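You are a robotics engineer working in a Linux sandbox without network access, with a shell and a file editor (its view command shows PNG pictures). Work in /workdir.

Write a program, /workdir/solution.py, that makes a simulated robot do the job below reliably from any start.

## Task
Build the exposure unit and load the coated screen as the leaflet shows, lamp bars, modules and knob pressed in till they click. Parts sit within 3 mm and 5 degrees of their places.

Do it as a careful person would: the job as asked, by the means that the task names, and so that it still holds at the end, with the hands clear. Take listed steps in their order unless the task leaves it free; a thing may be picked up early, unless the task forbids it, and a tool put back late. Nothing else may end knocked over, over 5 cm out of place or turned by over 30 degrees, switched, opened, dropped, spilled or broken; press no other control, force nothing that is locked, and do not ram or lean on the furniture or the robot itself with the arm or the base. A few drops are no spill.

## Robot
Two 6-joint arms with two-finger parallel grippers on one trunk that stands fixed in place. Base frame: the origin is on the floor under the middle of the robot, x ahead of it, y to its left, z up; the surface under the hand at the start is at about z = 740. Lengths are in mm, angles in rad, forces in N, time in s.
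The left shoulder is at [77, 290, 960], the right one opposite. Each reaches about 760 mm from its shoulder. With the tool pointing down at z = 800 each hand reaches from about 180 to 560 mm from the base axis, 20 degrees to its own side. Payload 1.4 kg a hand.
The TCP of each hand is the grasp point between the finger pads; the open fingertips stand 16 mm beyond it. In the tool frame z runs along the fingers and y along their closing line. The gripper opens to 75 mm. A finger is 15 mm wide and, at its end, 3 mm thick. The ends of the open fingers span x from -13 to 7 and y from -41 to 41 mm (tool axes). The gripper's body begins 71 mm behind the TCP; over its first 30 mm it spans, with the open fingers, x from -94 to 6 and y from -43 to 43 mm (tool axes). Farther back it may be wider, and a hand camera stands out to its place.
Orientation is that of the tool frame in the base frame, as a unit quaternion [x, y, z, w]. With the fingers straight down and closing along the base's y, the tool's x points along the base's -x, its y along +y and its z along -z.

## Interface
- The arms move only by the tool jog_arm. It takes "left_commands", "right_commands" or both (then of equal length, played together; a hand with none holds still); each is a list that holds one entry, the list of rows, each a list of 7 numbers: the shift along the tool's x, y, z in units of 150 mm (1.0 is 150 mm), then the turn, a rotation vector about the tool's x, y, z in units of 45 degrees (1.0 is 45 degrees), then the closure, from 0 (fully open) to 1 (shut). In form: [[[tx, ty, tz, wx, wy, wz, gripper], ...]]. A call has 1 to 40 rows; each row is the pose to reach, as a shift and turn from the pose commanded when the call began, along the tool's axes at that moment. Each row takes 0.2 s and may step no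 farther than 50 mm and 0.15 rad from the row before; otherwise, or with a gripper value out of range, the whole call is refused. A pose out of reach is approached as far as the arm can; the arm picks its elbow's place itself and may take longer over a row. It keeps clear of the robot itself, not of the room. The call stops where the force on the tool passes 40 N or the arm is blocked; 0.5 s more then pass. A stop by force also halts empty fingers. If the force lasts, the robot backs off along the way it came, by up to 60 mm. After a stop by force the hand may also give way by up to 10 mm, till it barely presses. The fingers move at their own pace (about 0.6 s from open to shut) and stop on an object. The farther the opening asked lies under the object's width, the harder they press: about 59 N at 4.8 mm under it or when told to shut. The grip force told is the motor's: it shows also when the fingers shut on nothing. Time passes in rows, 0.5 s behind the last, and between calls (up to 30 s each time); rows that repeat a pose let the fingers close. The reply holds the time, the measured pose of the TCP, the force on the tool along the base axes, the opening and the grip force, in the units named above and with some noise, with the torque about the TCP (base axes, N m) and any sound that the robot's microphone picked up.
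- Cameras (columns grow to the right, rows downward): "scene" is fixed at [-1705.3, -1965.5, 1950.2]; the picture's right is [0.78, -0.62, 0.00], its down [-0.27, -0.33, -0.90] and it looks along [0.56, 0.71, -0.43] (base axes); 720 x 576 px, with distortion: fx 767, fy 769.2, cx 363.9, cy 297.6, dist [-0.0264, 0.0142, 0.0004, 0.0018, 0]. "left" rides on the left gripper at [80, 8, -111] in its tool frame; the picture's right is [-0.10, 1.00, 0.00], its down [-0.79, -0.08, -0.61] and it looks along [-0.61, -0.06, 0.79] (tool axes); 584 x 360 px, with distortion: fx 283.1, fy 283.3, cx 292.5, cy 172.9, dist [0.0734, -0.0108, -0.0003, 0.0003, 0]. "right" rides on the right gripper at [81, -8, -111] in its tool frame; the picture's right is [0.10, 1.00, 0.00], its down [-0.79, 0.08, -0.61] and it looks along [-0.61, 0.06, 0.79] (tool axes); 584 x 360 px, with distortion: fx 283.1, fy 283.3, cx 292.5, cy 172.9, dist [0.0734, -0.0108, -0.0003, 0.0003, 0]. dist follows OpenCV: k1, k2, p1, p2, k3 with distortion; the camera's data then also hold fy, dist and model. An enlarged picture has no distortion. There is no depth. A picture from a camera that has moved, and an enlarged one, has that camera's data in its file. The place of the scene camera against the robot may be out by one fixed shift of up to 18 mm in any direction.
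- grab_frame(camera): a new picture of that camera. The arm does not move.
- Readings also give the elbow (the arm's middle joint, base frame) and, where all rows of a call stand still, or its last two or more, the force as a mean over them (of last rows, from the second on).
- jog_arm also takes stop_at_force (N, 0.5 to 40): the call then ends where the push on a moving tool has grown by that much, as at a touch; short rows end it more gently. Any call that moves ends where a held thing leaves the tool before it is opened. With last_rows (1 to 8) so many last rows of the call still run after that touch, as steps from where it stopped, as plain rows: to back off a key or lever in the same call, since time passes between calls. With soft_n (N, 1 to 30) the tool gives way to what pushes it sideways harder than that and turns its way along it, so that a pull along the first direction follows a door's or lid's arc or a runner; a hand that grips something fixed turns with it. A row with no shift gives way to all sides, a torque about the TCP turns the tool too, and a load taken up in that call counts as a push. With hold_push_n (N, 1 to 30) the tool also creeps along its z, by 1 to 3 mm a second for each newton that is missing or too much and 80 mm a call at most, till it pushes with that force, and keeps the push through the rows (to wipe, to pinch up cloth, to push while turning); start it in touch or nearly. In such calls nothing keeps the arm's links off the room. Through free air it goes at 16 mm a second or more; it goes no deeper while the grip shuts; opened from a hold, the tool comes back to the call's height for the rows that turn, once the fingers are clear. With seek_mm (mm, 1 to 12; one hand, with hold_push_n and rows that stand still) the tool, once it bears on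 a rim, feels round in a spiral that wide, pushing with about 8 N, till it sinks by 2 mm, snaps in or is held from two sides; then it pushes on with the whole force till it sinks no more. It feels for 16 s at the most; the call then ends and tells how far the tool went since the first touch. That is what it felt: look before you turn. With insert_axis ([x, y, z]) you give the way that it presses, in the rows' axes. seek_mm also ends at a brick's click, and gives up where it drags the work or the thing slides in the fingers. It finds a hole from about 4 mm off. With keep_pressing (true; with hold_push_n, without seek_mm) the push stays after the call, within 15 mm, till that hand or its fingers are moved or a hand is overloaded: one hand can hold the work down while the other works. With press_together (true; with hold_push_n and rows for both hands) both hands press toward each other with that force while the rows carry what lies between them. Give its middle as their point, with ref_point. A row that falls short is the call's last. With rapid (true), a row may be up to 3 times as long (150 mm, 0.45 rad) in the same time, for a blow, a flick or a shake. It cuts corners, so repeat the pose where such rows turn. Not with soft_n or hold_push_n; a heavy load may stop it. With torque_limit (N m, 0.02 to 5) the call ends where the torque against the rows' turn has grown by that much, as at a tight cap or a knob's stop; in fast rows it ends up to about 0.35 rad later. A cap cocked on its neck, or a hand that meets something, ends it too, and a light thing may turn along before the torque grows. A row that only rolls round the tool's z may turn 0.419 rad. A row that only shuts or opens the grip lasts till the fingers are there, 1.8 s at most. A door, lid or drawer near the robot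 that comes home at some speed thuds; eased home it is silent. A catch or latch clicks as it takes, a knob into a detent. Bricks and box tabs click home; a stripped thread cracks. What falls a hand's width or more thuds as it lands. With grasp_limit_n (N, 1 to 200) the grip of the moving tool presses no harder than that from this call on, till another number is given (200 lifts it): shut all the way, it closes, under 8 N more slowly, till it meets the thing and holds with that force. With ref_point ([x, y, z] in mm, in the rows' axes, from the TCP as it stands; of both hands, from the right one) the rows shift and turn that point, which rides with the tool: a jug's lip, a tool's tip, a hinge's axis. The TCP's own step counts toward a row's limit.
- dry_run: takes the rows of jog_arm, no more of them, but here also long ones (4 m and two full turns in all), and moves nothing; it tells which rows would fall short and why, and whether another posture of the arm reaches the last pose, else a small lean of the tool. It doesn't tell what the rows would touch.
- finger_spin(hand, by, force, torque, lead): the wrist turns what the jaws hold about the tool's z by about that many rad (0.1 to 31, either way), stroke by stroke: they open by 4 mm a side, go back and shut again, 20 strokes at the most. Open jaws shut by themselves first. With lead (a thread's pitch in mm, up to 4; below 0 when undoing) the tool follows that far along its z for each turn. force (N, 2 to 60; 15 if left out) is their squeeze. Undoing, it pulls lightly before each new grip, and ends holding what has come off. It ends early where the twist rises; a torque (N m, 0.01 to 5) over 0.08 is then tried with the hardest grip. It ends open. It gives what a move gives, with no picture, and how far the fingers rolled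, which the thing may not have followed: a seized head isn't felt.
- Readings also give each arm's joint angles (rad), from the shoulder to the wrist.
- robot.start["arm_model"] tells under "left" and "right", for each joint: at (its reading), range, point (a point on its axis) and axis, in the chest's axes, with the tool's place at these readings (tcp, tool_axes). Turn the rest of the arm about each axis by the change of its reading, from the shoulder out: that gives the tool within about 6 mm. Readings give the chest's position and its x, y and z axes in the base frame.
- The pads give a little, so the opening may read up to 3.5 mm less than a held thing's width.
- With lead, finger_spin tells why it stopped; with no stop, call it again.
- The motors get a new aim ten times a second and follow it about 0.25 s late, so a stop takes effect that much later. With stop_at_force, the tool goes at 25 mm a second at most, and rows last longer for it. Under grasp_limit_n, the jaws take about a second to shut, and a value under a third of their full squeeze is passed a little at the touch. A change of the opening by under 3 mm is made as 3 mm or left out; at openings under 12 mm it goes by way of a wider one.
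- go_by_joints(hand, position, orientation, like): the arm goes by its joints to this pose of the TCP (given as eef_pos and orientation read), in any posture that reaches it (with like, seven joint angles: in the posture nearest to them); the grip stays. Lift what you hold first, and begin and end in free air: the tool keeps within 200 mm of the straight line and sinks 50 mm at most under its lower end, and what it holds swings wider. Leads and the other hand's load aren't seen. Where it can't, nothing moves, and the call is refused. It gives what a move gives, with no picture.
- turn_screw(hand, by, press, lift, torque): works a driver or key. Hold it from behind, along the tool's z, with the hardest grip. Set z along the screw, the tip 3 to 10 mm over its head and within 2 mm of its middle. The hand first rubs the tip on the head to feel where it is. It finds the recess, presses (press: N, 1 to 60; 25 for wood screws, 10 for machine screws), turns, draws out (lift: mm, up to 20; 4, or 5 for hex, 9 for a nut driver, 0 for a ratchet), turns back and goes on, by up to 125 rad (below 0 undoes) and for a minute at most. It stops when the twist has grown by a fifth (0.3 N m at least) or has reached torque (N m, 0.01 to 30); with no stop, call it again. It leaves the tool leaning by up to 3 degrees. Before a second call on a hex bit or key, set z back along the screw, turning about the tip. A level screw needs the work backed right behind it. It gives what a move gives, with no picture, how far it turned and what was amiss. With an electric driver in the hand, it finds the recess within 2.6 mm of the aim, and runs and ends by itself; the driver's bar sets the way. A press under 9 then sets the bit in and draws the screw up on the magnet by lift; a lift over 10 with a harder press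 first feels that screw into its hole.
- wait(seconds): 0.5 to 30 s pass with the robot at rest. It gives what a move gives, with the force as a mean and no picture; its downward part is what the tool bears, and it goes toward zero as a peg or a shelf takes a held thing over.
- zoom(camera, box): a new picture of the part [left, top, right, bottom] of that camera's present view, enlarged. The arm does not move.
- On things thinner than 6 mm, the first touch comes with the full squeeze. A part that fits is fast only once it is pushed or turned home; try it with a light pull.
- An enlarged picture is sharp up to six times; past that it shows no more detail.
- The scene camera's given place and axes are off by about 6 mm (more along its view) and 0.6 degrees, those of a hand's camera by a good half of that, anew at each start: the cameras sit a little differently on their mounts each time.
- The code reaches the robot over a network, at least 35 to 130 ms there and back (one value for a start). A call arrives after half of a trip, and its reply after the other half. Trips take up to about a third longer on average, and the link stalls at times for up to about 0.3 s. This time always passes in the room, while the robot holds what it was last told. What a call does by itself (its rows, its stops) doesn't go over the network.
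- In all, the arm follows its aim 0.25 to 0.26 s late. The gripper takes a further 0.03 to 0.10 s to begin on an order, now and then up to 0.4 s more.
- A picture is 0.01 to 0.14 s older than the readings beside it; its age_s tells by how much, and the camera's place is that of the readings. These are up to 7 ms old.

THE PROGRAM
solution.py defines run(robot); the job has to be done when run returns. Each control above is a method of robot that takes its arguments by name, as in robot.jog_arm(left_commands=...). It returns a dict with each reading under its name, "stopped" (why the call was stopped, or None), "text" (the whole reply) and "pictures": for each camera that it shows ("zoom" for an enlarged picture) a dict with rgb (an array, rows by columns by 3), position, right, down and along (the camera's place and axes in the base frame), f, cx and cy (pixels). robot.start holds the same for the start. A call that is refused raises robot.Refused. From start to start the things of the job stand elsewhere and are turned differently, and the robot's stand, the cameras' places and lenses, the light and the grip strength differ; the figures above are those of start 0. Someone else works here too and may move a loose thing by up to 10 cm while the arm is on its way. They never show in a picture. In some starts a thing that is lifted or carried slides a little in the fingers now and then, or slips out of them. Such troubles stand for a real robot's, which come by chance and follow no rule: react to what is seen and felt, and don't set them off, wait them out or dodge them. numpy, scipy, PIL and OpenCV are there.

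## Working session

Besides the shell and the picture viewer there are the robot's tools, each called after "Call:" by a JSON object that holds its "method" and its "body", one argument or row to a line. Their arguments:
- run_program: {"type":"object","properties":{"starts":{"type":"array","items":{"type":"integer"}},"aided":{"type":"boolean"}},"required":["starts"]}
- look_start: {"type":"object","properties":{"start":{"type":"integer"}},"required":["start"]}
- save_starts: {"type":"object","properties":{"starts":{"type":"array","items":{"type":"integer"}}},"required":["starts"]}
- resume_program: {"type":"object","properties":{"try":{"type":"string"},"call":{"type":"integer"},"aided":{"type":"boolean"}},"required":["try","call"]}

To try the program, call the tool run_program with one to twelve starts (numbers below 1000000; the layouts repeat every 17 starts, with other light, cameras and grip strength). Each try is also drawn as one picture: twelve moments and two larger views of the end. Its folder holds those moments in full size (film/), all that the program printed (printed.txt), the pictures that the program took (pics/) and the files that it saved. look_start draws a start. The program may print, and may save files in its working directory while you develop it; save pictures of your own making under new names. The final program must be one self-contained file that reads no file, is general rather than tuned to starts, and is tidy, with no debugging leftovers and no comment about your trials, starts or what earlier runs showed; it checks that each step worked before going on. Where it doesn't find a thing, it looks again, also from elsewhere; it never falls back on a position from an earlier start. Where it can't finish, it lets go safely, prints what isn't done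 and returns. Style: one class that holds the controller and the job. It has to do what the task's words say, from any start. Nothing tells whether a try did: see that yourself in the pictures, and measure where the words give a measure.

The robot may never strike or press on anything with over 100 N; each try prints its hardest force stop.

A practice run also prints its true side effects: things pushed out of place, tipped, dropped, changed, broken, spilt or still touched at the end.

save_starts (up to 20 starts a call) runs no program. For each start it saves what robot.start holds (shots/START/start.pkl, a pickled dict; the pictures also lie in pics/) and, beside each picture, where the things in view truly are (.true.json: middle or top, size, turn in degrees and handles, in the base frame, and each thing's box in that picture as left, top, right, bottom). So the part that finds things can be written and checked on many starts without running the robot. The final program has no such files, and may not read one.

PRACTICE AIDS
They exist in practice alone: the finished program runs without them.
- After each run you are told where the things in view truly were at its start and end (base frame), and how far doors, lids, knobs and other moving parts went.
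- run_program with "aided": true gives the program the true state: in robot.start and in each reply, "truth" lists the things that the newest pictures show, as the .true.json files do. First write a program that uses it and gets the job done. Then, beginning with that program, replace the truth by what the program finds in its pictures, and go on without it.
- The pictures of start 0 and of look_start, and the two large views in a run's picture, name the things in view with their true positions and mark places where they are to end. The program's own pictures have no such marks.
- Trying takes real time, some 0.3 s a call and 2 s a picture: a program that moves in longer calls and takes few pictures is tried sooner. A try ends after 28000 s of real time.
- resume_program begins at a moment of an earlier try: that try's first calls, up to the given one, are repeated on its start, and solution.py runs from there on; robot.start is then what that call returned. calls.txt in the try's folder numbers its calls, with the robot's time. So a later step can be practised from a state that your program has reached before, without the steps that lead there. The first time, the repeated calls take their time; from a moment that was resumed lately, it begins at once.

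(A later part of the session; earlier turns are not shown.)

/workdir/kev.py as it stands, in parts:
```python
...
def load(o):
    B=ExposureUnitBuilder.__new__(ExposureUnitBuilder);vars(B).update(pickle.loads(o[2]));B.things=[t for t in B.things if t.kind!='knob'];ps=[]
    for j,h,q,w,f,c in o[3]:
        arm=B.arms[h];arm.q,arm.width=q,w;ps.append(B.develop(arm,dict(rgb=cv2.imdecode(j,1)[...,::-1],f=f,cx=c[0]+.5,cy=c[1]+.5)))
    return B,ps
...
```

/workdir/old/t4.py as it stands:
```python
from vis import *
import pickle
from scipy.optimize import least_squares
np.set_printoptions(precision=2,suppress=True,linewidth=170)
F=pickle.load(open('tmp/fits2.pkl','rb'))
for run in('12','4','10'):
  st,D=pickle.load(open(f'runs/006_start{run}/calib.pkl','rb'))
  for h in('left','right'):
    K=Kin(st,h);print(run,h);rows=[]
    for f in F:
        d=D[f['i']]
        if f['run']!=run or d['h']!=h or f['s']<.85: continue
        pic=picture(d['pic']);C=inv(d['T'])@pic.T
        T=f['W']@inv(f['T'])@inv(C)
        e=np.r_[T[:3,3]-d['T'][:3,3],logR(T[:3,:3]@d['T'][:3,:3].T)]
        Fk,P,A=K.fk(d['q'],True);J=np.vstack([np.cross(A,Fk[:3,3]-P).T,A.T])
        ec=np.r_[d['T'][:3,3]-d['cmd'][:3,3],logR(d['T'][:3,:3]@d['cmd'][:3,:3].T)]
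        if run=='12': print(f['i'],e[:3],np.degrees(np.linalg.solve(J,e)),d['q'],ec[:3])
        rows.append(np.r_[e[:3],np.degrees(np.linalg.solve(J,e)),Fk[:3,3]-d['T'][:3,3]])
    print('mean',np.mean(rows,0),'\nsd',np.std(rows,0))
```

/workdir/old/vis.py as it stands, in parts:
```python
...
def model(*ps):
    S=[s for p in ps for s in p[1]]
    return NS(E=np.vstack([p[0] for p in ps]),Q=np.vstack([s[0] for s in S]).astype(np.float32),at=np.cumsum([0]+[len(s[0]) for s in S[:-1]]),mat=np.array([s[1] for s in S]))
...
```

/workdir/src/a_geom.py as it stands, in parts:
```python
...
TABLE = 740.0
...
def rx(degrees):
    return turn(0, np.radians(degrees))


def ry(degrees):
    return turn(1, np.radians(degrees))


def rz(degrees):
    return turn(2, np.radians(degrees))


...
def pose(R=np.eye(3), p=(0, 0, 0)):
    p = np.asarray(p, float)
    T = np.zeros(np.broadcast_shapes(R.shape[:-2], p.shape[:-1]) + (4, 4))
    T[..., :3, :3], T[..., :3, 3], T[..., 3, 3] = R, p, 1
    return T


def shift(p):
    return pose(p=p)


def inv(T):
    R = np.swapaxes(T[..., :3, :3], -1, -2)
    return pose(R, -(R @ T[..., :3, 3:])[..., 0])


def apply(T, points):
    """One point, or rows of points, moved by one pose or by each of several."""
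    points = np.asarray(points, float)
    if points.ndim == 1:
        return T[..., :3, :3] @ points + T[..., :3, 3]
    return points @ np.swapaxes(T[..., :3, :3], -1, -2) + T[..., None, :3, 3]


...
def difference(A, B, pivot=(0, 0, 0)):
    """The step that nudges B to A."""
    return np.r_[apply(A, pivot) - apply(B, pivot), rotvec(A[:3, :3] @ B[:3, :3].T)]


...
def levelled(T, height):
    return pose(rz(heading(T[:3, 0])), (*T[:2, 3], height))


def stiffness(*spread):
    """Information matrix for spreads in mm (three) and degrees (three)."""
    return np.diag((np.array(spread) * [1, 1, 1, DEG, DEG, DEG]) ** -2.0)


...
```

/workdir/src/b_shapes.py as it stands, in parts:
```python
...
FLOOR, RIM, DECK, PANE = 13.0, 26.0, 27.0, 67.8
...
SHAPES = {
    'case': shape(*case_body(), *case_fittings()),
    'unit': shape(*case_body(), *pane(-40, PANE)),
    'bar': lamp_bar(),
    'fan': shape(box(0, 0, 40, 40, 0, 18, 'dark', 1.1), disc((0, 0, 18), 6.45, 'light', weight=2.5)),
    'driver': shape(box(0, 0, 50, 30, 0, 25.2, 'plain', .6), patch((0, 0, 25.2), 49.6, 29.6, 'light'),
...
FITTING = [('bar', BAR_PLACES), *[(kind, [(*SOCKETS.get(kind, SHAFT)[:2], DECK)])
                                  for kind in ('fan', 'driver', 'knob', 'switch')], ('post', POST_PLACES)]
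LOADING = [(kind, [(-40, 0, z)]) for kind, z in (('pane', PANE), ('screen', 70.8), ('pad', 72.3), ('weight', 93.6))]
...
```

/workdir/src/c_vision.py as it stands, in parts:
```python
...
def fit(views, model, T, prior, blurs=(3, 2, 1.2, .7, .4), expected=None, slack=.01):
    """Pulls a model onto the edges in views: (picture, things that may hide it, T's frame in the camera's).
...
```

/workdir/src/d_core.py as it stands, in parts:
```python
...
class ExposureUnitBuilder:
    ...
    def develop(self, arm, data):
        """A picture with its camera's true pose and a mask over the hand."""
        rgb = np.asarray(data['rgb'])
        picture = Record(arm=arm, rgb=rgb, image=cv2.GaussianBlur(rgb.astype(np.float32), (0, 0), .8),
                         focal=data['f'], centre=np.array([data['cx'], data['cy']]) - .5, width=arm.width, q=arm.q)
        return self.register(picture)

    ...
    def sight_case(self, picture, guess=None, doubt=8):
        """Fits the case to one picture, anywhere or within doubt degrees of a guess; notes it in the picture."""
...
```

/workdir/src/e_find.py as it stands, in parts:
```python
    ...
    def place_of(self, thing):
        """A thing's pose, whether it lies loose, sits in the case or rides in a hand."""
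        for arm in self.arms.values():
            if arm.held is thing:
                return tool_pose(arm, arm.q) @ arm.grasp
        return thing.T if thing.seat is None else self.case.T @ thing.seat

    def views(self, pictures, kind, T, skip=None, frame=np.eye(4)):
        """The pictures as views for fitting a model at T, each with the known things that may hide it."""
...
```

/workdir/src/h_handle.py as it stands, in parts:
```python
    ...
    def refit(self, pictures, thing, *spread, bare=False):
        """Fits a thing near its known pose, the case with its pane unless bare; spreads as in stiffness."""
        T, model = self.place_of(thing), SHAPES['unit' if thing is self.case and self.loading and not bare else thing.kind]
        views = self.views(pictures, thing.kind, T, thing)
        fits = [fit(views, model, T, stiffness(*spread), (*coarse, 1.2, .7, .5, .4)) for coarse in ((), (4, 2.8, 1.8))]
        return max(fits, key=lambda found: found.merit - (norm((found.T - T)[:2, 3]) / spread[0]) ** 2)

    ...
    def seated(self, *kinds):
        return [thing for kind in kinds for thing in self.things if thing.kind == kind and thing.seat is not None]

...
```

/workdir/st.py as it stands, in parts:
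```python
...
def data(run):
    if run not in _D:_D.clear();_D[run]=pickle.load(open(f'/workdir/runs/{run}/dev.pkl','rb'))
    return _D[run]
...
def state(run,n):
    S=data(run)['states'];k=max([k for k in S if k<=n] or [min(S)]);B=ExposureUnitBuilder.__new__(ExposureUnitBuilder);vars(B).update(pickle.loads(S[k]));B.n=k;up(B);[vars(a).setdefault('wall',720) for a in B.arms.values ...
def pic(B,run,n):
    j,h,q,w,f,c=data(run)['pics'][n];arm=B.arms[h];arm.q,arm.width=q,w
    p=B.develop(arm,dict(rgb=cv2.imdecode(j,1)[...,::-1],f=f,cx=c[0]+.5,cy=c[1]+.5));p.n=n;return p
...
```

```bash
cd /workdir; cp solution.py old/solution_046.py; ls runs/046_start306; ls runs/046_start306/pics | wc -l; ls runs/046_start306/pics | tail -4; tail -5 runs/046_start306/calls.txt | cut -c1-400; cat runs/046_start306/pics/$(ls runs/046_start306/pics | grep json | tail -1) | tr -d ' \n' | cut -c1-600
```

```text
calls.txt
film
film.png
pics
printed.txt
solution.py
866
991_zoom.json
991_zoom.png
998_zoom.json
998_zoom.png
1390 2137.9 s jog_arm
1391 2138.0 s zoom
1392 2140.2 s jog_arm
1393 2140.2 s zoom
1394 2145.8 s jog_arm
{"position":[423.2,-306.1,972.0],"right":[-0.5654,0.8236,0.0433],"down":[0.7063,0.4565,0.541],"along":[0.4259,0.3364,-0.8399],"f":677.1,"cx":461.9,"cy":384.4,"age_s":0.041}
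```

View /workdir/runs/046_start306/film.png

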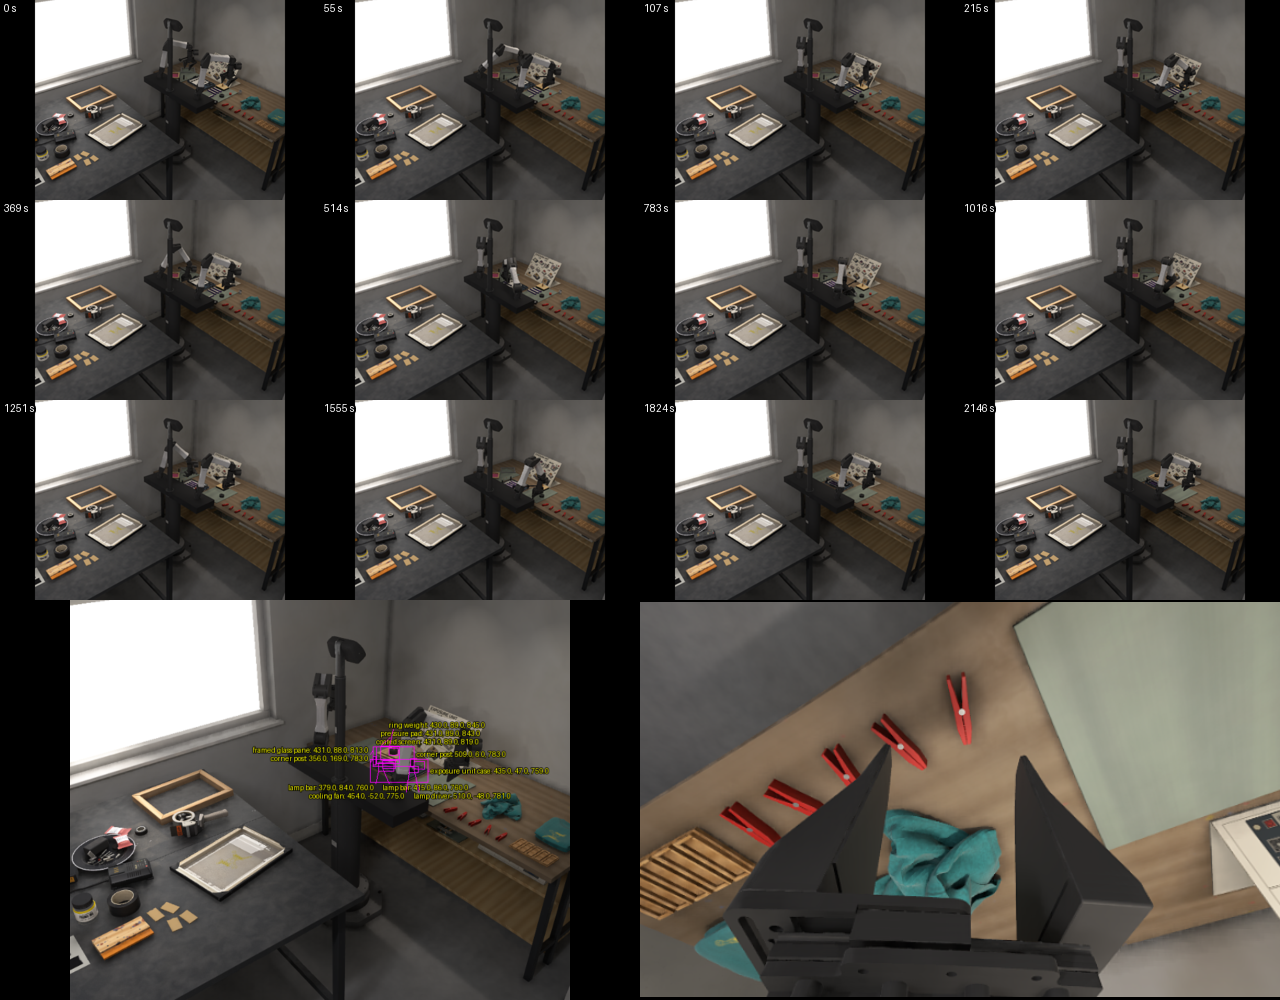

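```bash
cd /workdir && cat raw.py; for s in 306 301; do tail -150 runs/046_start$s/calls.txt | awk '{printf "%s", ($4=="zoom")?"z":"j"} END{print ""}'; done; python3 raw.py 046_start306 1360 1394 1 5; grep -n -i -E "pane|unit|screen|pad|weight" src/b_shapes.py
```

```text
"""raw.py RUN first last step [cols] [scale]: pictures of a clean run by call number"""
import sys,glob,cv2,numpy as np
d=f'/workdir/runs/{sys.argv[1]}';a,b,st=map(int,sys.argv[2:5]);cols=int(sys.argv[5]) if len(sys.argv)>5 else 6;sc=float(sys.argv[6]) if len(sys.argv)>6 else 2.6/cols
calls=[int(l.split()[0]) for l in open(d+'/calls.txt') if 'zoom' in l];fs=sorted(glob.glob(d+'/pics/*zoom.png'),key=lambda f:int(f.split('/')[-1].split('_')[0]))
print(len(calls),len(fs));ims=[]
for n,f in [(n,f) for n,f in zip(calls,fs) if a<=n<=b][::st]:
    im=cv2.resize(cv2.imread(f),None,fx=sc,fy=sc,interpolation=cv2.INTER_AREA);cv2.putText(im,str(n),(3,12),0,.45,(0,255,255),1);ims.append(im)
h=max(i.shape[0] for i in ims);w=max(i.shape[1] for i in ims);M=np.zeros((-(-len(ims)//cols)*h,min(cols,len(ims))*w,3),np.uint8)
for k,i in enumerate(ims):M[k//cols*h:k//cols*h+i.shape[0],k%cols*w:k%cols*w+i.shape[1]]=i
cv2.imwrite('/workdir/m.png',M)
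jjjjzjjjjzjjjjzjjjjzzjjjjzjjjjzjjjjzjjjjzjzjzjjjzjzjjjjjjzzjjjjzjjjjzjzjzjjjzjjjjzzjjjjzjjjjzjjjjzjzjzjjjjzjjjjzjjjjzzjzjzjzzjzjzjzjjzjjjjzjjjjjzjzjzj
jjzjjjjjzjzjzjjzjzjzjzjzzjjzjjjjzjzjzjjjzjjjjjzjjjjzzjzjzzjzjzjzjjzjjjjzjjjjzjjjjzjzjzjjjzjjjjzzjjjjzjjjjzjjjjzjzjzjjjzjjjjzzjjjjzjjjjzjjjjzjjjjzjzjzj
430 430
3:# Weights on log RGB whose sum is greater inside a material than beside it; zeros accept any contrast.
8:WEIGHTS = np.array(list(CONTRAST.values()), np.float32)
11:                 ('radius', float), ('sort', int), ('weight', float), ('material', int)])
14:def edge_points(points, along, face, other, material, radius, sort, weight):
16:    for name, value in zip(EDGE.names, (points, along, face, other, radius, sort, weight, MATERIALS.index(material))):
18:    return edges[edges['weight'] > 0]
21:def line(a, b, face, other, material, radius, sort, weight, step):
24:    return edge_points(a + share[:, None] * (b - a), unit(b - a), face, other, material, radius, sort, weight)
27:def circle(centre, size, face, material, radius, sort, weight):
29:    return edge_points(centre + size * out, np.cross(face, out), face, out, material, radius, sort, weight)
32:def solid(corners, material, radius=0, step=2.5, weight=1):
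42:                                   weight, step)
47:def box(x, y, length, width, low, high, material, radius=0, step=2.5, weight=1):
49:    return solid(corners, material, radius, step, weight)
52:def cylinder(x, y, size, low, high, material, radius=0, weight=1):
55:    edges = [circle(a, size, -Z, material, radius, CREASE, weight),
56:             circle(b, size, Z, material, radius, CREASE, weight),
57:             line(a, b, 0, 0, material, size, FLANK, weight, 2.5),
58:             line(b, a, 0, 0, material, size, FLANK, weight, 2.5)]
64:def patch(centre, length, width, material, step=2.5, axes=(X, Y, Z), weight=1):
68:    return np.concatenate([line(centre + a - b, centre + a + b, up, unit(a), material, 0, MARKING, weight, step)
72:def disc(centre, size, material, face=Z, weight=1):
74:    return circle(centre, size, face, material, 0, MARKING, weight), []
77:def band(z, size, weight):
79:    edges = circle(z * Z, size, Z, 'plain', 0, MARKING, weight)
106:FLOOR, RIM, DECK, PANE = 13.0, 26.0, 27.0, 67.8
116:            box(0, 0, 278, 188, 0, FLOOR, 'plain', weight=0), patch((-37.15, 0, FLOOR), 199.7, 184, 'light', 6)]
135:def pane(x=0, z=0):
143:    body[0]['weight'][thin_margin] = .2
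145:                 *[patch((x, 0, 15.6), 4.75, 4.75, 'gold', 2, weight=.5) for x in range(-45, 46, 15)])
148:# A finger in the tool's frame, y from its pad: the line that the camera sees, and two convex halves.
156:    face = unit(np.array([.6, 0, -.8]))
157:    pieces = [box(0, 0, 1, 1, 16, 17, 'plain', weight=0)]
160:        pieces += [(line(a, b, face, s * unit(np.cross(face, b - a)), 'dark', 0, MARKING, 1, norm(b - a) / count), [])
167:    'unit': shape(*case_body(), *pane(-40, PANE)),
169:    'fan': shape(box(0, 0, 40, 40, 0, 18, 'dark', 1.1), disc((0, 0, 18), 6.45, 'light', weight=2.5)),
171:                    *[box(7 * k, 0, 1.6, 28, 25.2, 30, 'plain', weight=0) for k in range(-3, 4)],
172:                    *[patch((7 * k, 0, 30), 1.6, 28, 'plain', 5, weight=.5) for k in range(-3, 4)],
173:                    *[patch((0, 15 * s, 13), 41, 10, 'light', axes=(X, Z, s * Y), weight=.5) for s in (-1, 1)]),
179:    'pane': shape(*pane()),
180:    'screen': shape(*frame(154, 124, 18, 'plain', 1.5), box(0, 0, 150, 120, 0, .8, 'purple', weight=0),
182:    'pad': shape(box(0, 0, 120, 90, 0, 16.2, 'dark', 0, 5), box(0, 0, 120, 90, 16.2, 20.7, 'plain', .7, 5),
184:    'weight': shape(cylinder(0, 0, 26, 0, 22, 'dark'), disc((0, 0, 22), 8.3, 'plain')),
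189:                           weight=0)),
200:def traits(colours, period, entry, grips, count=1, lying=(), clicks=False, weight=.2):
202:    grips: (closing axis, width, middle of the pads); lying: other ways in which it is looked for."""
204:                  weight=weight)
216:    'screen': traits([PINK, PLY], 180, 9, by_rim(70, 55, 15.5, 17, 18.5), weight=1),
217:    'pane': traits([GREY], 180, 7.3, by_rim(86, 71, 8.5, 10.5), weight=2.7),
218:    'pad': traits([PLY, BLACK, WHITE], 180, 17, across('any', 14.5, 48), weight=.7),
220:    'weight': traits([BLACK, SHEEN], 0, 41.3, across('y', 52, 12), weight=3),
232:LOADING = [(kind, [(-40, 0, z)]) for kind, z in (('pane', PANE), ('screen', 70.8), ('pad', 72.3), ('weight', 93.6))]
270:    view = unit(eye - edges['point'])
277:    normal = unit(np.cross(edges['along'], view[index]))
```

View /workdir/m.png

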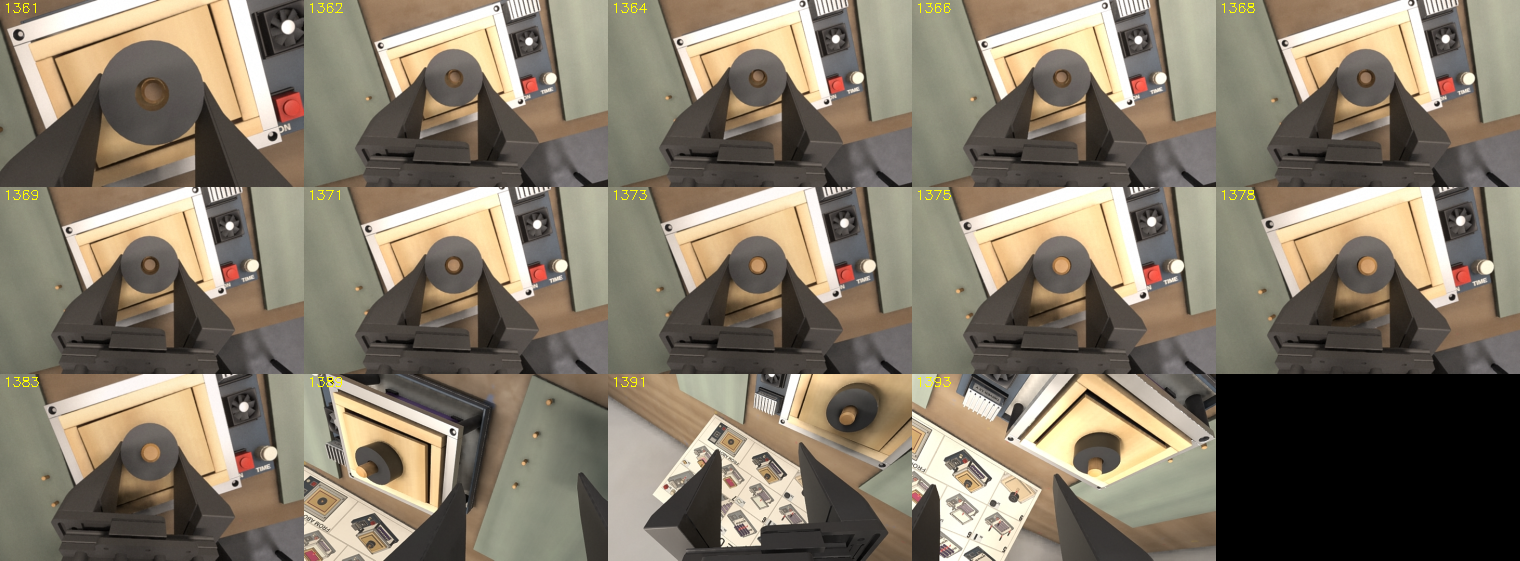

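```bash
cd /workdir && cat > meas.py <<'P'
"""meas.py RUN x y yaw [n]: measure the final stack of a clean run from its last pictures"""
from st import *
import json
run=sys.argv[1];x,y,yaw=map(float,sys.argv[2:5]);N=int(sys.argv[5]) if len(sys.argv)>5 else 4
B=state('045_start218',5000);B.loading=True
B.things=[Record(kind=k,T=None,seat=shift(p),unsure=False) for k,ps in FITTING+LOADING for p in ps];T0=pose(rz(yaw),(x,y,TABLE))
fs=sorted(glob.glob(f'runs/{run}/pics/*zoom.png'),key=lambda f:int(f.split('/')[-1].split('_')[0]))[-N:]
for k,f in enumerate(fs):
    j=json.load(open(f[:-3]+'json'));arm=B.arms['right'];arm.width=75 if k>=N-3 else 52;arm.calibrated=False
    p=B.develop(arm,dict(rgb=cv2.imread(f)[...,::-1],**j));p.T=pose(Rotation.from_matrix(np.array([j['right'],j['down'],j['along']]).T).as_matrix(),j['position'])
    B.case.T=T0;fits=[]
    for t,(kk,ps) in zip(B.things[-4:],LOADING):t.seat=shift(ps[0])
    for a in range(-6,7,2):
      for b in range(-6,7,2):
        T=p.T@pose(rx(a)@ry(b))@inv(p.T)@T0;B.case.T=T
        fits.append(fit(B.views([p],'case',T,B.case),SHAPES['unit'],T,stiffness(20,20,10,4,4,4),(8,5,3,2,1.2,.7,.4)))
    B.case.T=max(fits,key=lambda f:f.merit).T;B.case.T=U=B.refit([p],B.case,6,6,6,2,2,2).T
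    c=B.refit([p],B.case,3,3,1,.2,.2,1,bare=True);out=['case %.2f n%d'%(c.score,c.sought)]
    for t in B.things[-4:]:
        g=B.refit([p],t,2,2,.2,.1,.1,1.5);out.append('%s %.2f %s'%(t.kind,g.score,((inv(c.T)@g.T)[:2,3]-[-40,0]).round(1)))
    print(*out,sep=' | ')
P
python3 meas.py 046_start306 435 47 -86; python3 meas.py 046_start301 356 -1 -100; sed -n 104,146p src/b_shapes.py
```

```text
case 0.92 n117 | pane 1.00 [-1.2 -0.6] | screen 1.00 [-2.6 -0.9] | pad 1.00 [-2.6 -0.3] | weight 1.00 [-2.8 -1. ]
case 0.84 n150 | pane 0.99 [1.2 0.1] | screen 0.97 [3.6 3.3] | pad 0.95 [ 0.6 -0.3] | weight 1.00 [ 0.5 -0.8]
case 0.87 n118 | pane 1.00 [0.1 1.8] | screen 1.00 [-1.3  2. ] | pad 0.93 [-0.7  3.6] | weight 0.87 [-0.9  2.7]
case 0.98 n140 | pane 0.89 [ 0.3 -1.7] | screen 0.99 [-0.9 -2.3] | pad 0.94 [-0.9 -1.7] | weight 1.00 [-1.4 -2. ]
case 0.89 n54 | pane 1.00 [-3.  1.] | screen 0.84 [-1.7  1.1] | pad 1.00 [-0.3 -1. ] | weight 0.85 [-0.9 -1.6]
case 0.72 n99 | pane 0.89 [ 0.  -2.7] | screen 0.97 [ 0.4 -2.8] | pad 0.84 [ 1.1 -5.4] | weight 0.99 [ 0.1 -6.1]
case 0.81 n256 | pane 0.96 [-0.6  0.3] | screen 0.90 [0.9 0.2] | pad 0.97 [ 2.  -0.7] | weight 0.98 [ 1.3 -1.8]
case 0.29 n109 | pane 0.46 [-5.3 -0.2] | screen 0.27 [-4.1 -1.7] | pad 0.28 [-5.3 -0.7] | weight 0.14 [-1.2  1.7]


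FLOOR, RIM, DECK, PANE = 13.0, 26.0, 27.0, 67.8
BAR_PLACES = [(-40, y, FLOOR) for y in (-54, -18, 18, 54)]
POST_PLACES = [(-40 + x, y, FLOOR) for x in (-86, 86) for y in (-71, 71)]
SOCKETS = {'switch': (82.2, -62, 24, 24), 'fan': (100.2, 12, 40, 40), 'driver': (100.2, 68, 50, 30)}
SHAFT = (122.2, -62)


def case_body():
    return [box(101.35, 0, 77.3, 190, 0, DECK, 'blue', 1, 6), box(-138.5, 0, 3, 190, 0, RIM, 'blue', .5, 6),
            *[box(-38.65, y, 202.7, 3, 0, RIM, 'blue', .5, 6) for y in (-93.5, 93.5)],
            box(0, 0, 278, 188, 0, FLOOR, 'plain', weight=0), patch((-37.15, 0, FLOOR), 199.7, 184, 'light', 6)]


def case_fittings():
    pieces = [cylinder(*SHAFT, 2.9, DECK, 38, 'steel', 1, .5)]
    for x, y, z in POST_PLACES:
        pieces.append(cylinder(x, y, 3.4, z, 36, 'steel', 1, .5))
    for s in (-1, 1):
        for x, y, z in BAR_PLACES:
            pieces += [patch((x + 52 * s, y, z + .1), 6, 6, 'gold', 2),
                       socket_wall(x + 60.4 * s, y, z, 90 - 90 * s, 20.6, 6.6),
                       *[socket_wall(x + 55 * s, y + 7.4 * t, z, 90 * t, 16.7, 6.6) for t in (-1, 1)]]
        for x, y, length, width in SOCKETS.values():
            pieces += [patch((x + 6 * s, y, DECK + .1), 6, 6, 'plain', 2),
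                       socket_wall(x + s * (length / 2 + .4), y, DECK, 90 - 90 * s, width + 6.8, 5.5),
                       socket_wall(x, y + s * (width / 2 + .4), DECK, 90 * s, length + 6.8, 5.5)]
    return pieces


def pane(x=0, z=0):
    return [*frame(186, 156, 12, 'plain', .5, x, z),
            *[disc((x + u, v, z + 12), 3.8, 'dark') for u in (-86, 86) for v in (-71, 71)]]


def lamp_bar():
    body = box(0, 0, 120, 14, 0, 14.5, 'purple', .2)
    thin_margin = (body[0]['point'][:, 2] > 14.4) & (np.abs(body[0]['point'][:, 0]) < 55)
    body[0]['weight'][thin_margin] = .2
    return shape(body, patch((0, 0, 15.4), 108.7, 10.75, 'light'),
                 *[patch((x, 0, 15.6), 4.75, 4.75, 'gold', 2, weight=.5) for x in range(-45, 46, 15)])
```

```bash
cd /workdir && ls -t *.py | head -14; grep -l check_seated t*.py x*.py; cat t4.py | head -50; grep -h "^[0-9]* stack\|^[0-9]* check pane" runs/045_start218/log.txt; cat ov.sh
```

```text
meas.py
solution.py
t7.py
t6.py
dev.py
t5.py
t4.py
t3.py
t2.py
t1.py
t130.py
lf3.py
lf2.py
lf.py
t4.py
x3.py
import st
from st import *
import re,glob,copy,sys
OPT=[0]
res=[]
for d in sorted(glob.glob('runs/04[235]_*'))[int(sys.argv[1])::2]:
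    run=d[5:];L=[l for l in open(d+'/log.txt') if ' stack ' in l and 'weight' in l]
    if not L: continue
    n=int(L[-1].split()[0]);tr={k:np.array(b.split(),float) for k,a,b in re.findall(r'(\w+) \[([^\]]*)\] true \[([^\]]*)\]',L[-1])}
    row=[]
    for o in OPT:
        st.REMEASURE=o
        B=state(run,n);B.loading=True;w=[t for t in B.things if t.kind=='weight'][0];w.seat=seat=shift(LOADING[3][1][0])
        ns=sorted({s[2] for s in data(run)['shots'] if s[0]==n})[:3]
        ps=[pic(B,run,k) for k in ns];B.look_round=lambda *a:ps
        try:
            T=B.sight_case(ps[0],B.case.T,8)
            if T is not None:B.case.T=levelled(T,TABLE)
            B.check_seated(w,seat)
        except Setback as e: row.append(np.full(6,np.nan));continue
        row.append(np.concatenate([tr[t.kind]-(t.seat-seat)[:2,3] for t in B.seated('screen','pad','weight')]))
    res.append(row);print(run[9:],*[r.reshape(3,2).mean(0).round(1) for r in row],flush=True)
np.save(f'/tmp/r{sys.argv[1]}.npy',res)
1035 check pane [-1 0.5 0] true [-1 1.4] 0.97
1068 stack screen [-0.1 0.5 0] true [0 1.4] 0.96
1134 stack screen [0.6 0.4] true [1 1.4] pad [-0.1 -0.5 0] true [-0 0.4] 0.77
1188 stack screen [0.4 0.5] true [1 1.4] pad [0.7 0.5] true [1 1.4] weight [0.2 1.3 0] true [1 1.4] 0.98
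#!/bin/bash
# ov.sh NNN : setbacks and final stack per start
cd /workdir; grep -H "PRINT Trying\|heard: [^s]" runs/$1_*/log.txt | sed 's/runs.[0-9]*_start//;s/.log.txt//;s/PRINT Trying again, as //;s/; the commanded.*//;s/was stopped (stopped in row [0-9]* ([a-z]* hand)://' | cut -c1-110
for d in runs/$1_*; do echo ${d:14} snaps $(grep -c "heard: snap" $d/log.txt) presses $(grep -c " bear -9 " $d/log.txt) stacks $(grep -c " stack " $d/log.txt) $(grep " stack " $d/log.txt | tail -1 | sed 's/.* stack //;s/[a-z]* \[/[/g'); done
```

```bash
cd /workdir && sed -n 82,103p src/b_shapes.py; sed -n 164,196p src/b_shapes.py; cat > t8.py <<'P'
from st import *
import re,copy
def moved(model,T):
    e=model.edges.copy();e['point']=apply(T,e['point'])
    return e
res=[]
for d in sorted(glob.glob('runs/04[235]_*'))[int(sys.argv[1])::2]:
  run=d[5:];L=[l for l in open(d+'/log.txt') if ' stack ' in l and 'weight' in l][-1:]+[l for l in open(d+'/log.txt') if ' check pane ' in l][-1:]+[l for l in open(d+'/log.txt') if ' stack ' in l and 'weight' not in l][-1:]
  for l in L:
    n=int(l.split()[0]);tr={k:np.array(b.split(),float) for k,a,b in re.findall(r'(\w+) \[([^\]]*)\] true \[([^\]]*)\]',l)}
    if not tr: continue
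    B=state(run,n);B.loading=True;kind=list(tr)[-1];w=[t for t in B.things if t.kind==kind][0];w.seat=seat=shift(dict(LOADING)[kind][0])
    ns=sorted({s[2] for s in data(run)['shots'] if s[0]==n})[:3]
    ps=[pic(B,run,k) for k in ns];T=B.sight_case(ps[0],B.case.T,8)
    if T is not None:B.case.T=levelled(T,TABLE)
    pn=B.seated('pane')[0];pn.seat=shift((-40,0,PANE));rows=[]
    for p in ps:
        f=B.refit([p],B.case,6,6,3,.7,.7,2);p.T=B.case.T@inv(f.T)@p.T
        g=B.refit([p],pn,3,3,3,.7,.7,1.5);p.T=B.place_of(pn)@inv(g.T)@p.T
        c=B.refit([p],B.case,2,2,.05,.01,.01,1,bare=True);c6=B.refit([p],B.case,3,3,3,.7,.7,1.5,bare=True)
        mods={t.kind:B.refit([p],t,2,2,.05,.01,.01,.5) for t in B.seated('fan','driver','switch','knob')}
        o=lambda T,t:(inv(B.case.T)@T)[:2,3]-t.seat[:2,3]
        rows.append(dict(eye=apply(inv(B.place_of(pn)),p.T[:3,3]),pane=(g.score,g.share),case=(c.score,c.sought),off=(inv(c.T)@B.place_of(pn))[:2,3]-[-40,0],off6=difference(inv(B.case.T)@c6.T,np.eye(4)),
            mods={k:(*-o(m.T,B.seated(k)[0]),m.score,m.sought) for k,m in mods.items()}))
    ok=[p for p,r in zip(ps,rows) if r['pane'][0]>.55]
    rel={t.kind:(inv(B.case.T)@B.refit(ok,t,1.5,1.5,.2,.1,.1,1.5).T)[:2,3]-[-40,0] for t in B.seated(*tr)}
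    c=B.refit(ok,B.case,2,2,.05,.01,.01,1,bare=True)
    res.append(dict(run=run,n=n,kind=kind,true=np.mean([tr[k]-rel[k] for k in rel],0),rows=rows,joint=(inv(c.T)@B.place_of(pn))[:2,3]-[-40,0]))
pickle.dump(res,open(f'/tmp/q{sys.argv[1]}.pkl','wb'))
P
export OMP_NUM_THREADS=1; (time python3 t8.py 0) 2>&1 | tail -5 & python3 t8.py 1 2>&1 | tail -3; wait
```

```text
def frame(length, width, height, material, radius, x=0, z=0):
    return [piece for s in (-1, 1) for piece in (
        box(x, s * (width / 2 - 7), length, 14, z, z + height, material, radius, 5),
        box(x + s * (length / 2 - 7), 0, 14, width, z, z + height, material, radius, 5))]


def socket_wall(x, y, z, facing, length, height):
    section = ((0, 0), (3, 0), (3, height), (1.4, height), (0, height - 1.6))
    corners = [(out, s * length / 2, up) for s in (-1, 1) for out, up in section]
    return solid(apply(pose(rz(facing), (x, y, z)), corners), 'dark')


def shape(*pieces):
    bodies = [body for piece in pieces for body in piece[1]]
    corners = np.vstack([body.corners for body in bodies])
    return Record(edges=np.concatenate([piece[0] for piece in pieces]), bodies=bodies, corners=corners,
                  planes=np.vstack([body.planes for body in bodies]).astype(np.float32),
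                  first=np.cumsum([0] + [len(body.planes) for body in bodies[:-1]]),
                  materials=np.array([MATERIALS.index(body.material) for body in bodies]),
                  centre=(corners.min(0) + corners.max(0)) / 2, size=np.ptp(corners, axis=0))

SHAPES = {
    'case': shape(*case_body(), *case_fittings()),
    'unit': shape(*case_body(), *pane(-40, PANE)),
    'bar': lamp_bar(),
    'fan': shape(box(0, 0, 40, 40, 0, 18, 'dark', 1.1), disc((0, 0, 18), 6.45, 'light', weight=2.5)),
    'driver': shape(box(0, 0, 50, 30, 0, 25.2, 'plain', .6), patch((0, 0, 25.2), 49.6, 29.6, 'light'),
                    *[box(7 * k, 0, 1.6, 28, 25.2, 30, 'plain', weight=0) for k in range(-3, 4)],
                    *[patch((7 * k, 0, 30), 1.6, 28, 'plain', 5, weight=.5) for k in range(-3, 4)],
                    *[patch((0, 15 * s, 13), 41, 10, 'light', axes=(X, Z, s * Y), weight=.5) for s in (-1, 1)]),
    'knob': shape(cylinder(0, 0, 10.9, 0, 13.15, 'plain', .5), cylinder(0, 0, 10.16, 13.15, 18, 'plain', .7),
                  band(12.4, 10.9, 2), disc((0, 0, 18), 9.8, 'plain'),
                  disc((0, 0, 0), 10.2, 'plain', -Z, .6), disc((0, 0, 0), 3.2, 'plain', -Z)),
    'switch': shape(box(0, 0, 24, 24, 0, 20, 'red', 1.1), cylinder(0, 0, 7.9, 20, 22.6, 'plain', .1)),
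    'post': shape(cylinder(0, 0, 8, 0, 55.7, 'dark'), cylinder(0, 0, 3, 55.7, 63, 'steel', .7)),
    'pane': shape(*pane()),
    'screen': shape(*frame(154, 124, 18, 'plain', 1.5), box(0, 0, 150, 120, 0, .8, 'purple', weight=0),
                    patch((0, 0, .8), 126, 96, 'purple', 5)),
    'pad': shape(box(0, 0, 120, 90, 0, 16.2, 'dark', 0, 5), box(0, 0, 120, 90, 16.2, 20.7, 'plain', .7, 5),
                 cylinder(0, 0, 7.3, 20.7, 62, 'steel', 1.5)),
    'weight': shape(cylinder(0, 0, 26, 0, 22, 'dark'), disc((0, 0, 22), 8.3, 'plain')),
    'mat': shape(box(0, 0, 350, 250, 0, MAT, 'green', 0, 10)),
    'pegs': shape(*[cylinder(x, -93, 3.5, MAT, 21, 'gold') for x in range(-158, 0, 45)]),
    'leaflet': shape(solid([ry(26) @ (x, y, z) for x in (0, 3) for y in (-211, 211) for z in (4, 300)], 'light', 0, 10),
                     solid([(x, y, z) for x, z in ((6, 0), (140, 0), (140, 270)) for y in (-205, 205)], 'plain',
                           weight=0)),
}

# Ranges of brightness, red over green and blue over green, in logs and against the mats' colour.
PINK, RED = ((-1.5, .5), (.4, 2), (.08, 1)), ((-1.5, .5), (.4, 2), (-.4, .15))
PURPLE, WHITE = ((-1.6, .5), (0, .65), (.2, 1.5)), ((.15, 2), (-.04, .16), (-.02, .3))
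BLACK, GREY = ((-3, -.35), (-.03, .17), (-.08, .17)), ((-.9, 2), (-.03, .12), (.02, .22))
PLY, CREAM = ((-.1, 2), (-.03, .35), (-.45, -.06)), ((-.35, 2), (.02, .14), (-.07, .1))

real	2m21.781s
user	2m9.743s
sys	0m10.625s
```

```bash
cd /workdir && cat > t9.py <<'P'
import pickle,numpy as np
from numpy.linalg import norm
np.set_printoptions(precision=2,suppress=True,linewidth=170)
R=sum([pickle.load(open(f'/tmp/q{k}.pkl','rb')) for k in(0,1)],[])
def rep(n,e): e=np.array(e);print('%-14s n%d mean'%(n,len(e)),e.mean(0),'rms',np.sqrt((e**2).mean(0)),'mad',1.48*np.median(abs(e),0),'max %.1f'%norm(e,axis=1).max())
rep('zero',[r['true'] for r in R]);rep('joint',[r['true']-r['joint'] for r in R]);rep('joint.7',[r['true']-.7*r['joint'] for r in R])
rep('single',[r['true']-w['off'] for r in R for w in r['rows']])
for lo,hi in((0,.4),(.4,.55),(.55,.7),(.7,1)):
    e=[r['true']-w['off'] for r in R for w in r['rows'] if lo<w['pane'][1]<=hi]
    if e:rep('share %.2f'%lo,e)
for lo,hi in((0,220),(220,280),(280,340),(340,900)):rep('dist %d'%lo,[r['true']-w['off'] for r in R for w in r['rows'] if lo<norm(w['eye'])<=hi])
for lo,hi in((0,.65),(.65,.8),(.8,.9),(.9,1)):rep('ray %.2f'%lo,[r['true']-w['off'] for r in R for w in r['rows'] if lo<w['eye'][2]/norm(w['eye'])<=hi])
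for k in('fan','driver','switch','knob'):rep(k,[r['true']-w['mods'][k][:2] for r in R for w in r['rows'] if w['mods'][k][2]>.7 and w['mods'][k][3]>30])
def allm(r):
    v=[(w['off'],w['case'][1]*w['case'][0]) for w in r['rows']]+[(np.array(m[:2]),m[2]*min(m[3],60)) for w in r['rows'] for m in w['mods'].values() if m[2]>.7]
    return sum(a*b for a,b in v)/sum(b for a,b in v)
rep('all',[r['true']-allm(r) for r in R])
P
python3 t9.py
```

```text
zero           n103 mean [0.03 0.37] rms [1.12 0.92] mad [1.48 1.07] max 2.6
joint          n103 mean [-0.29  0.07] rms [0.58 0.66] mad [0.56 0.68] max 1.9
joint.7        n103 mean [-0.19  0.16] rms [0.64 0.67] mad [0.58 0.61] max 2.1
single         n274 mean [-0.26 -0.05] rms [1.03 1.  ] mad [0.66 0.74] max 9.2
share 0.00     n34 mean [-0.41 -0.22] rms [1.19 1.52] mad [1.04 1.41] max 4.4
share 0.40     n105 mean [-0.2  -0.03] rms [1.3  0.89] mad [0.74 0.67] max 9.2
share 0.55     n88 mean [-0.28 -0.08] rms [0.79 1.04] mad [0.64 0.84] max 3.5
share 0.70     n47 mean [-0.26  0.08] rms [0.51 0.58] mad [0.49 0.5 ] max 1.8
dist 0         n1 mean [-0.35  0.34] rms [0.35 0.34] mad [0.52 0.51] max 0.5
dist 220       n27 mean [-0.15 -0.14] rms [1.26 0.94] mad [0.95 0.86] max 3.9
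dist 280       n163 mean [-0.26  0.08] rms [1.09 0.91] mad [0.71 0.71] max 9.2
dist 340       n83 mean [-0.3  -0.27] rms [0.8  1.17] mad [0.58 0.74] max 3.2
ray 0.00       n7 mean [-0.32  0.04] rms [0.83 1.44] mad [0.74 1.27] max 3.0
ray 0.65       n88 mean [-0.25 -0.06] rms [1.26 1.08] mad [0.63 0.72] max 9.2
ray 0.80       n102 mean [-0.38 -0.12] rms [0.84 0.92] mad [0.63 0.65] max 4.2
ray 0.90       n77 mean [-0.1   0.04] rms [0.99 0.94] mad [0.78 0.85] max 3.9
fan            n177 mean [-1.37 -0.62] rms [1.75 1.41] mad [1.95 1.51] max 4.8
driver         n215 mean [-0.36 -0.08] rms [1.09 0.79] mad [0.97 0.71] max 4.1
switch         n85 mean [ 0.13 -0.23] rms [0.79 1.05] mad [0.79 0.94] max 3.8
knob           n117 mean [-0.28 -0.08] rms [0.75 0.76] mad [0.59 0.76] max 2.9
all            n103 mean [-0.39 -0.12] rms [0.67 0.68] mad [0.65 0.74] max 2.0
```

```bash
cd /workdir && python3 raw.py 046_start302 725 880 1 9 0.2
```

```text
327 327
```

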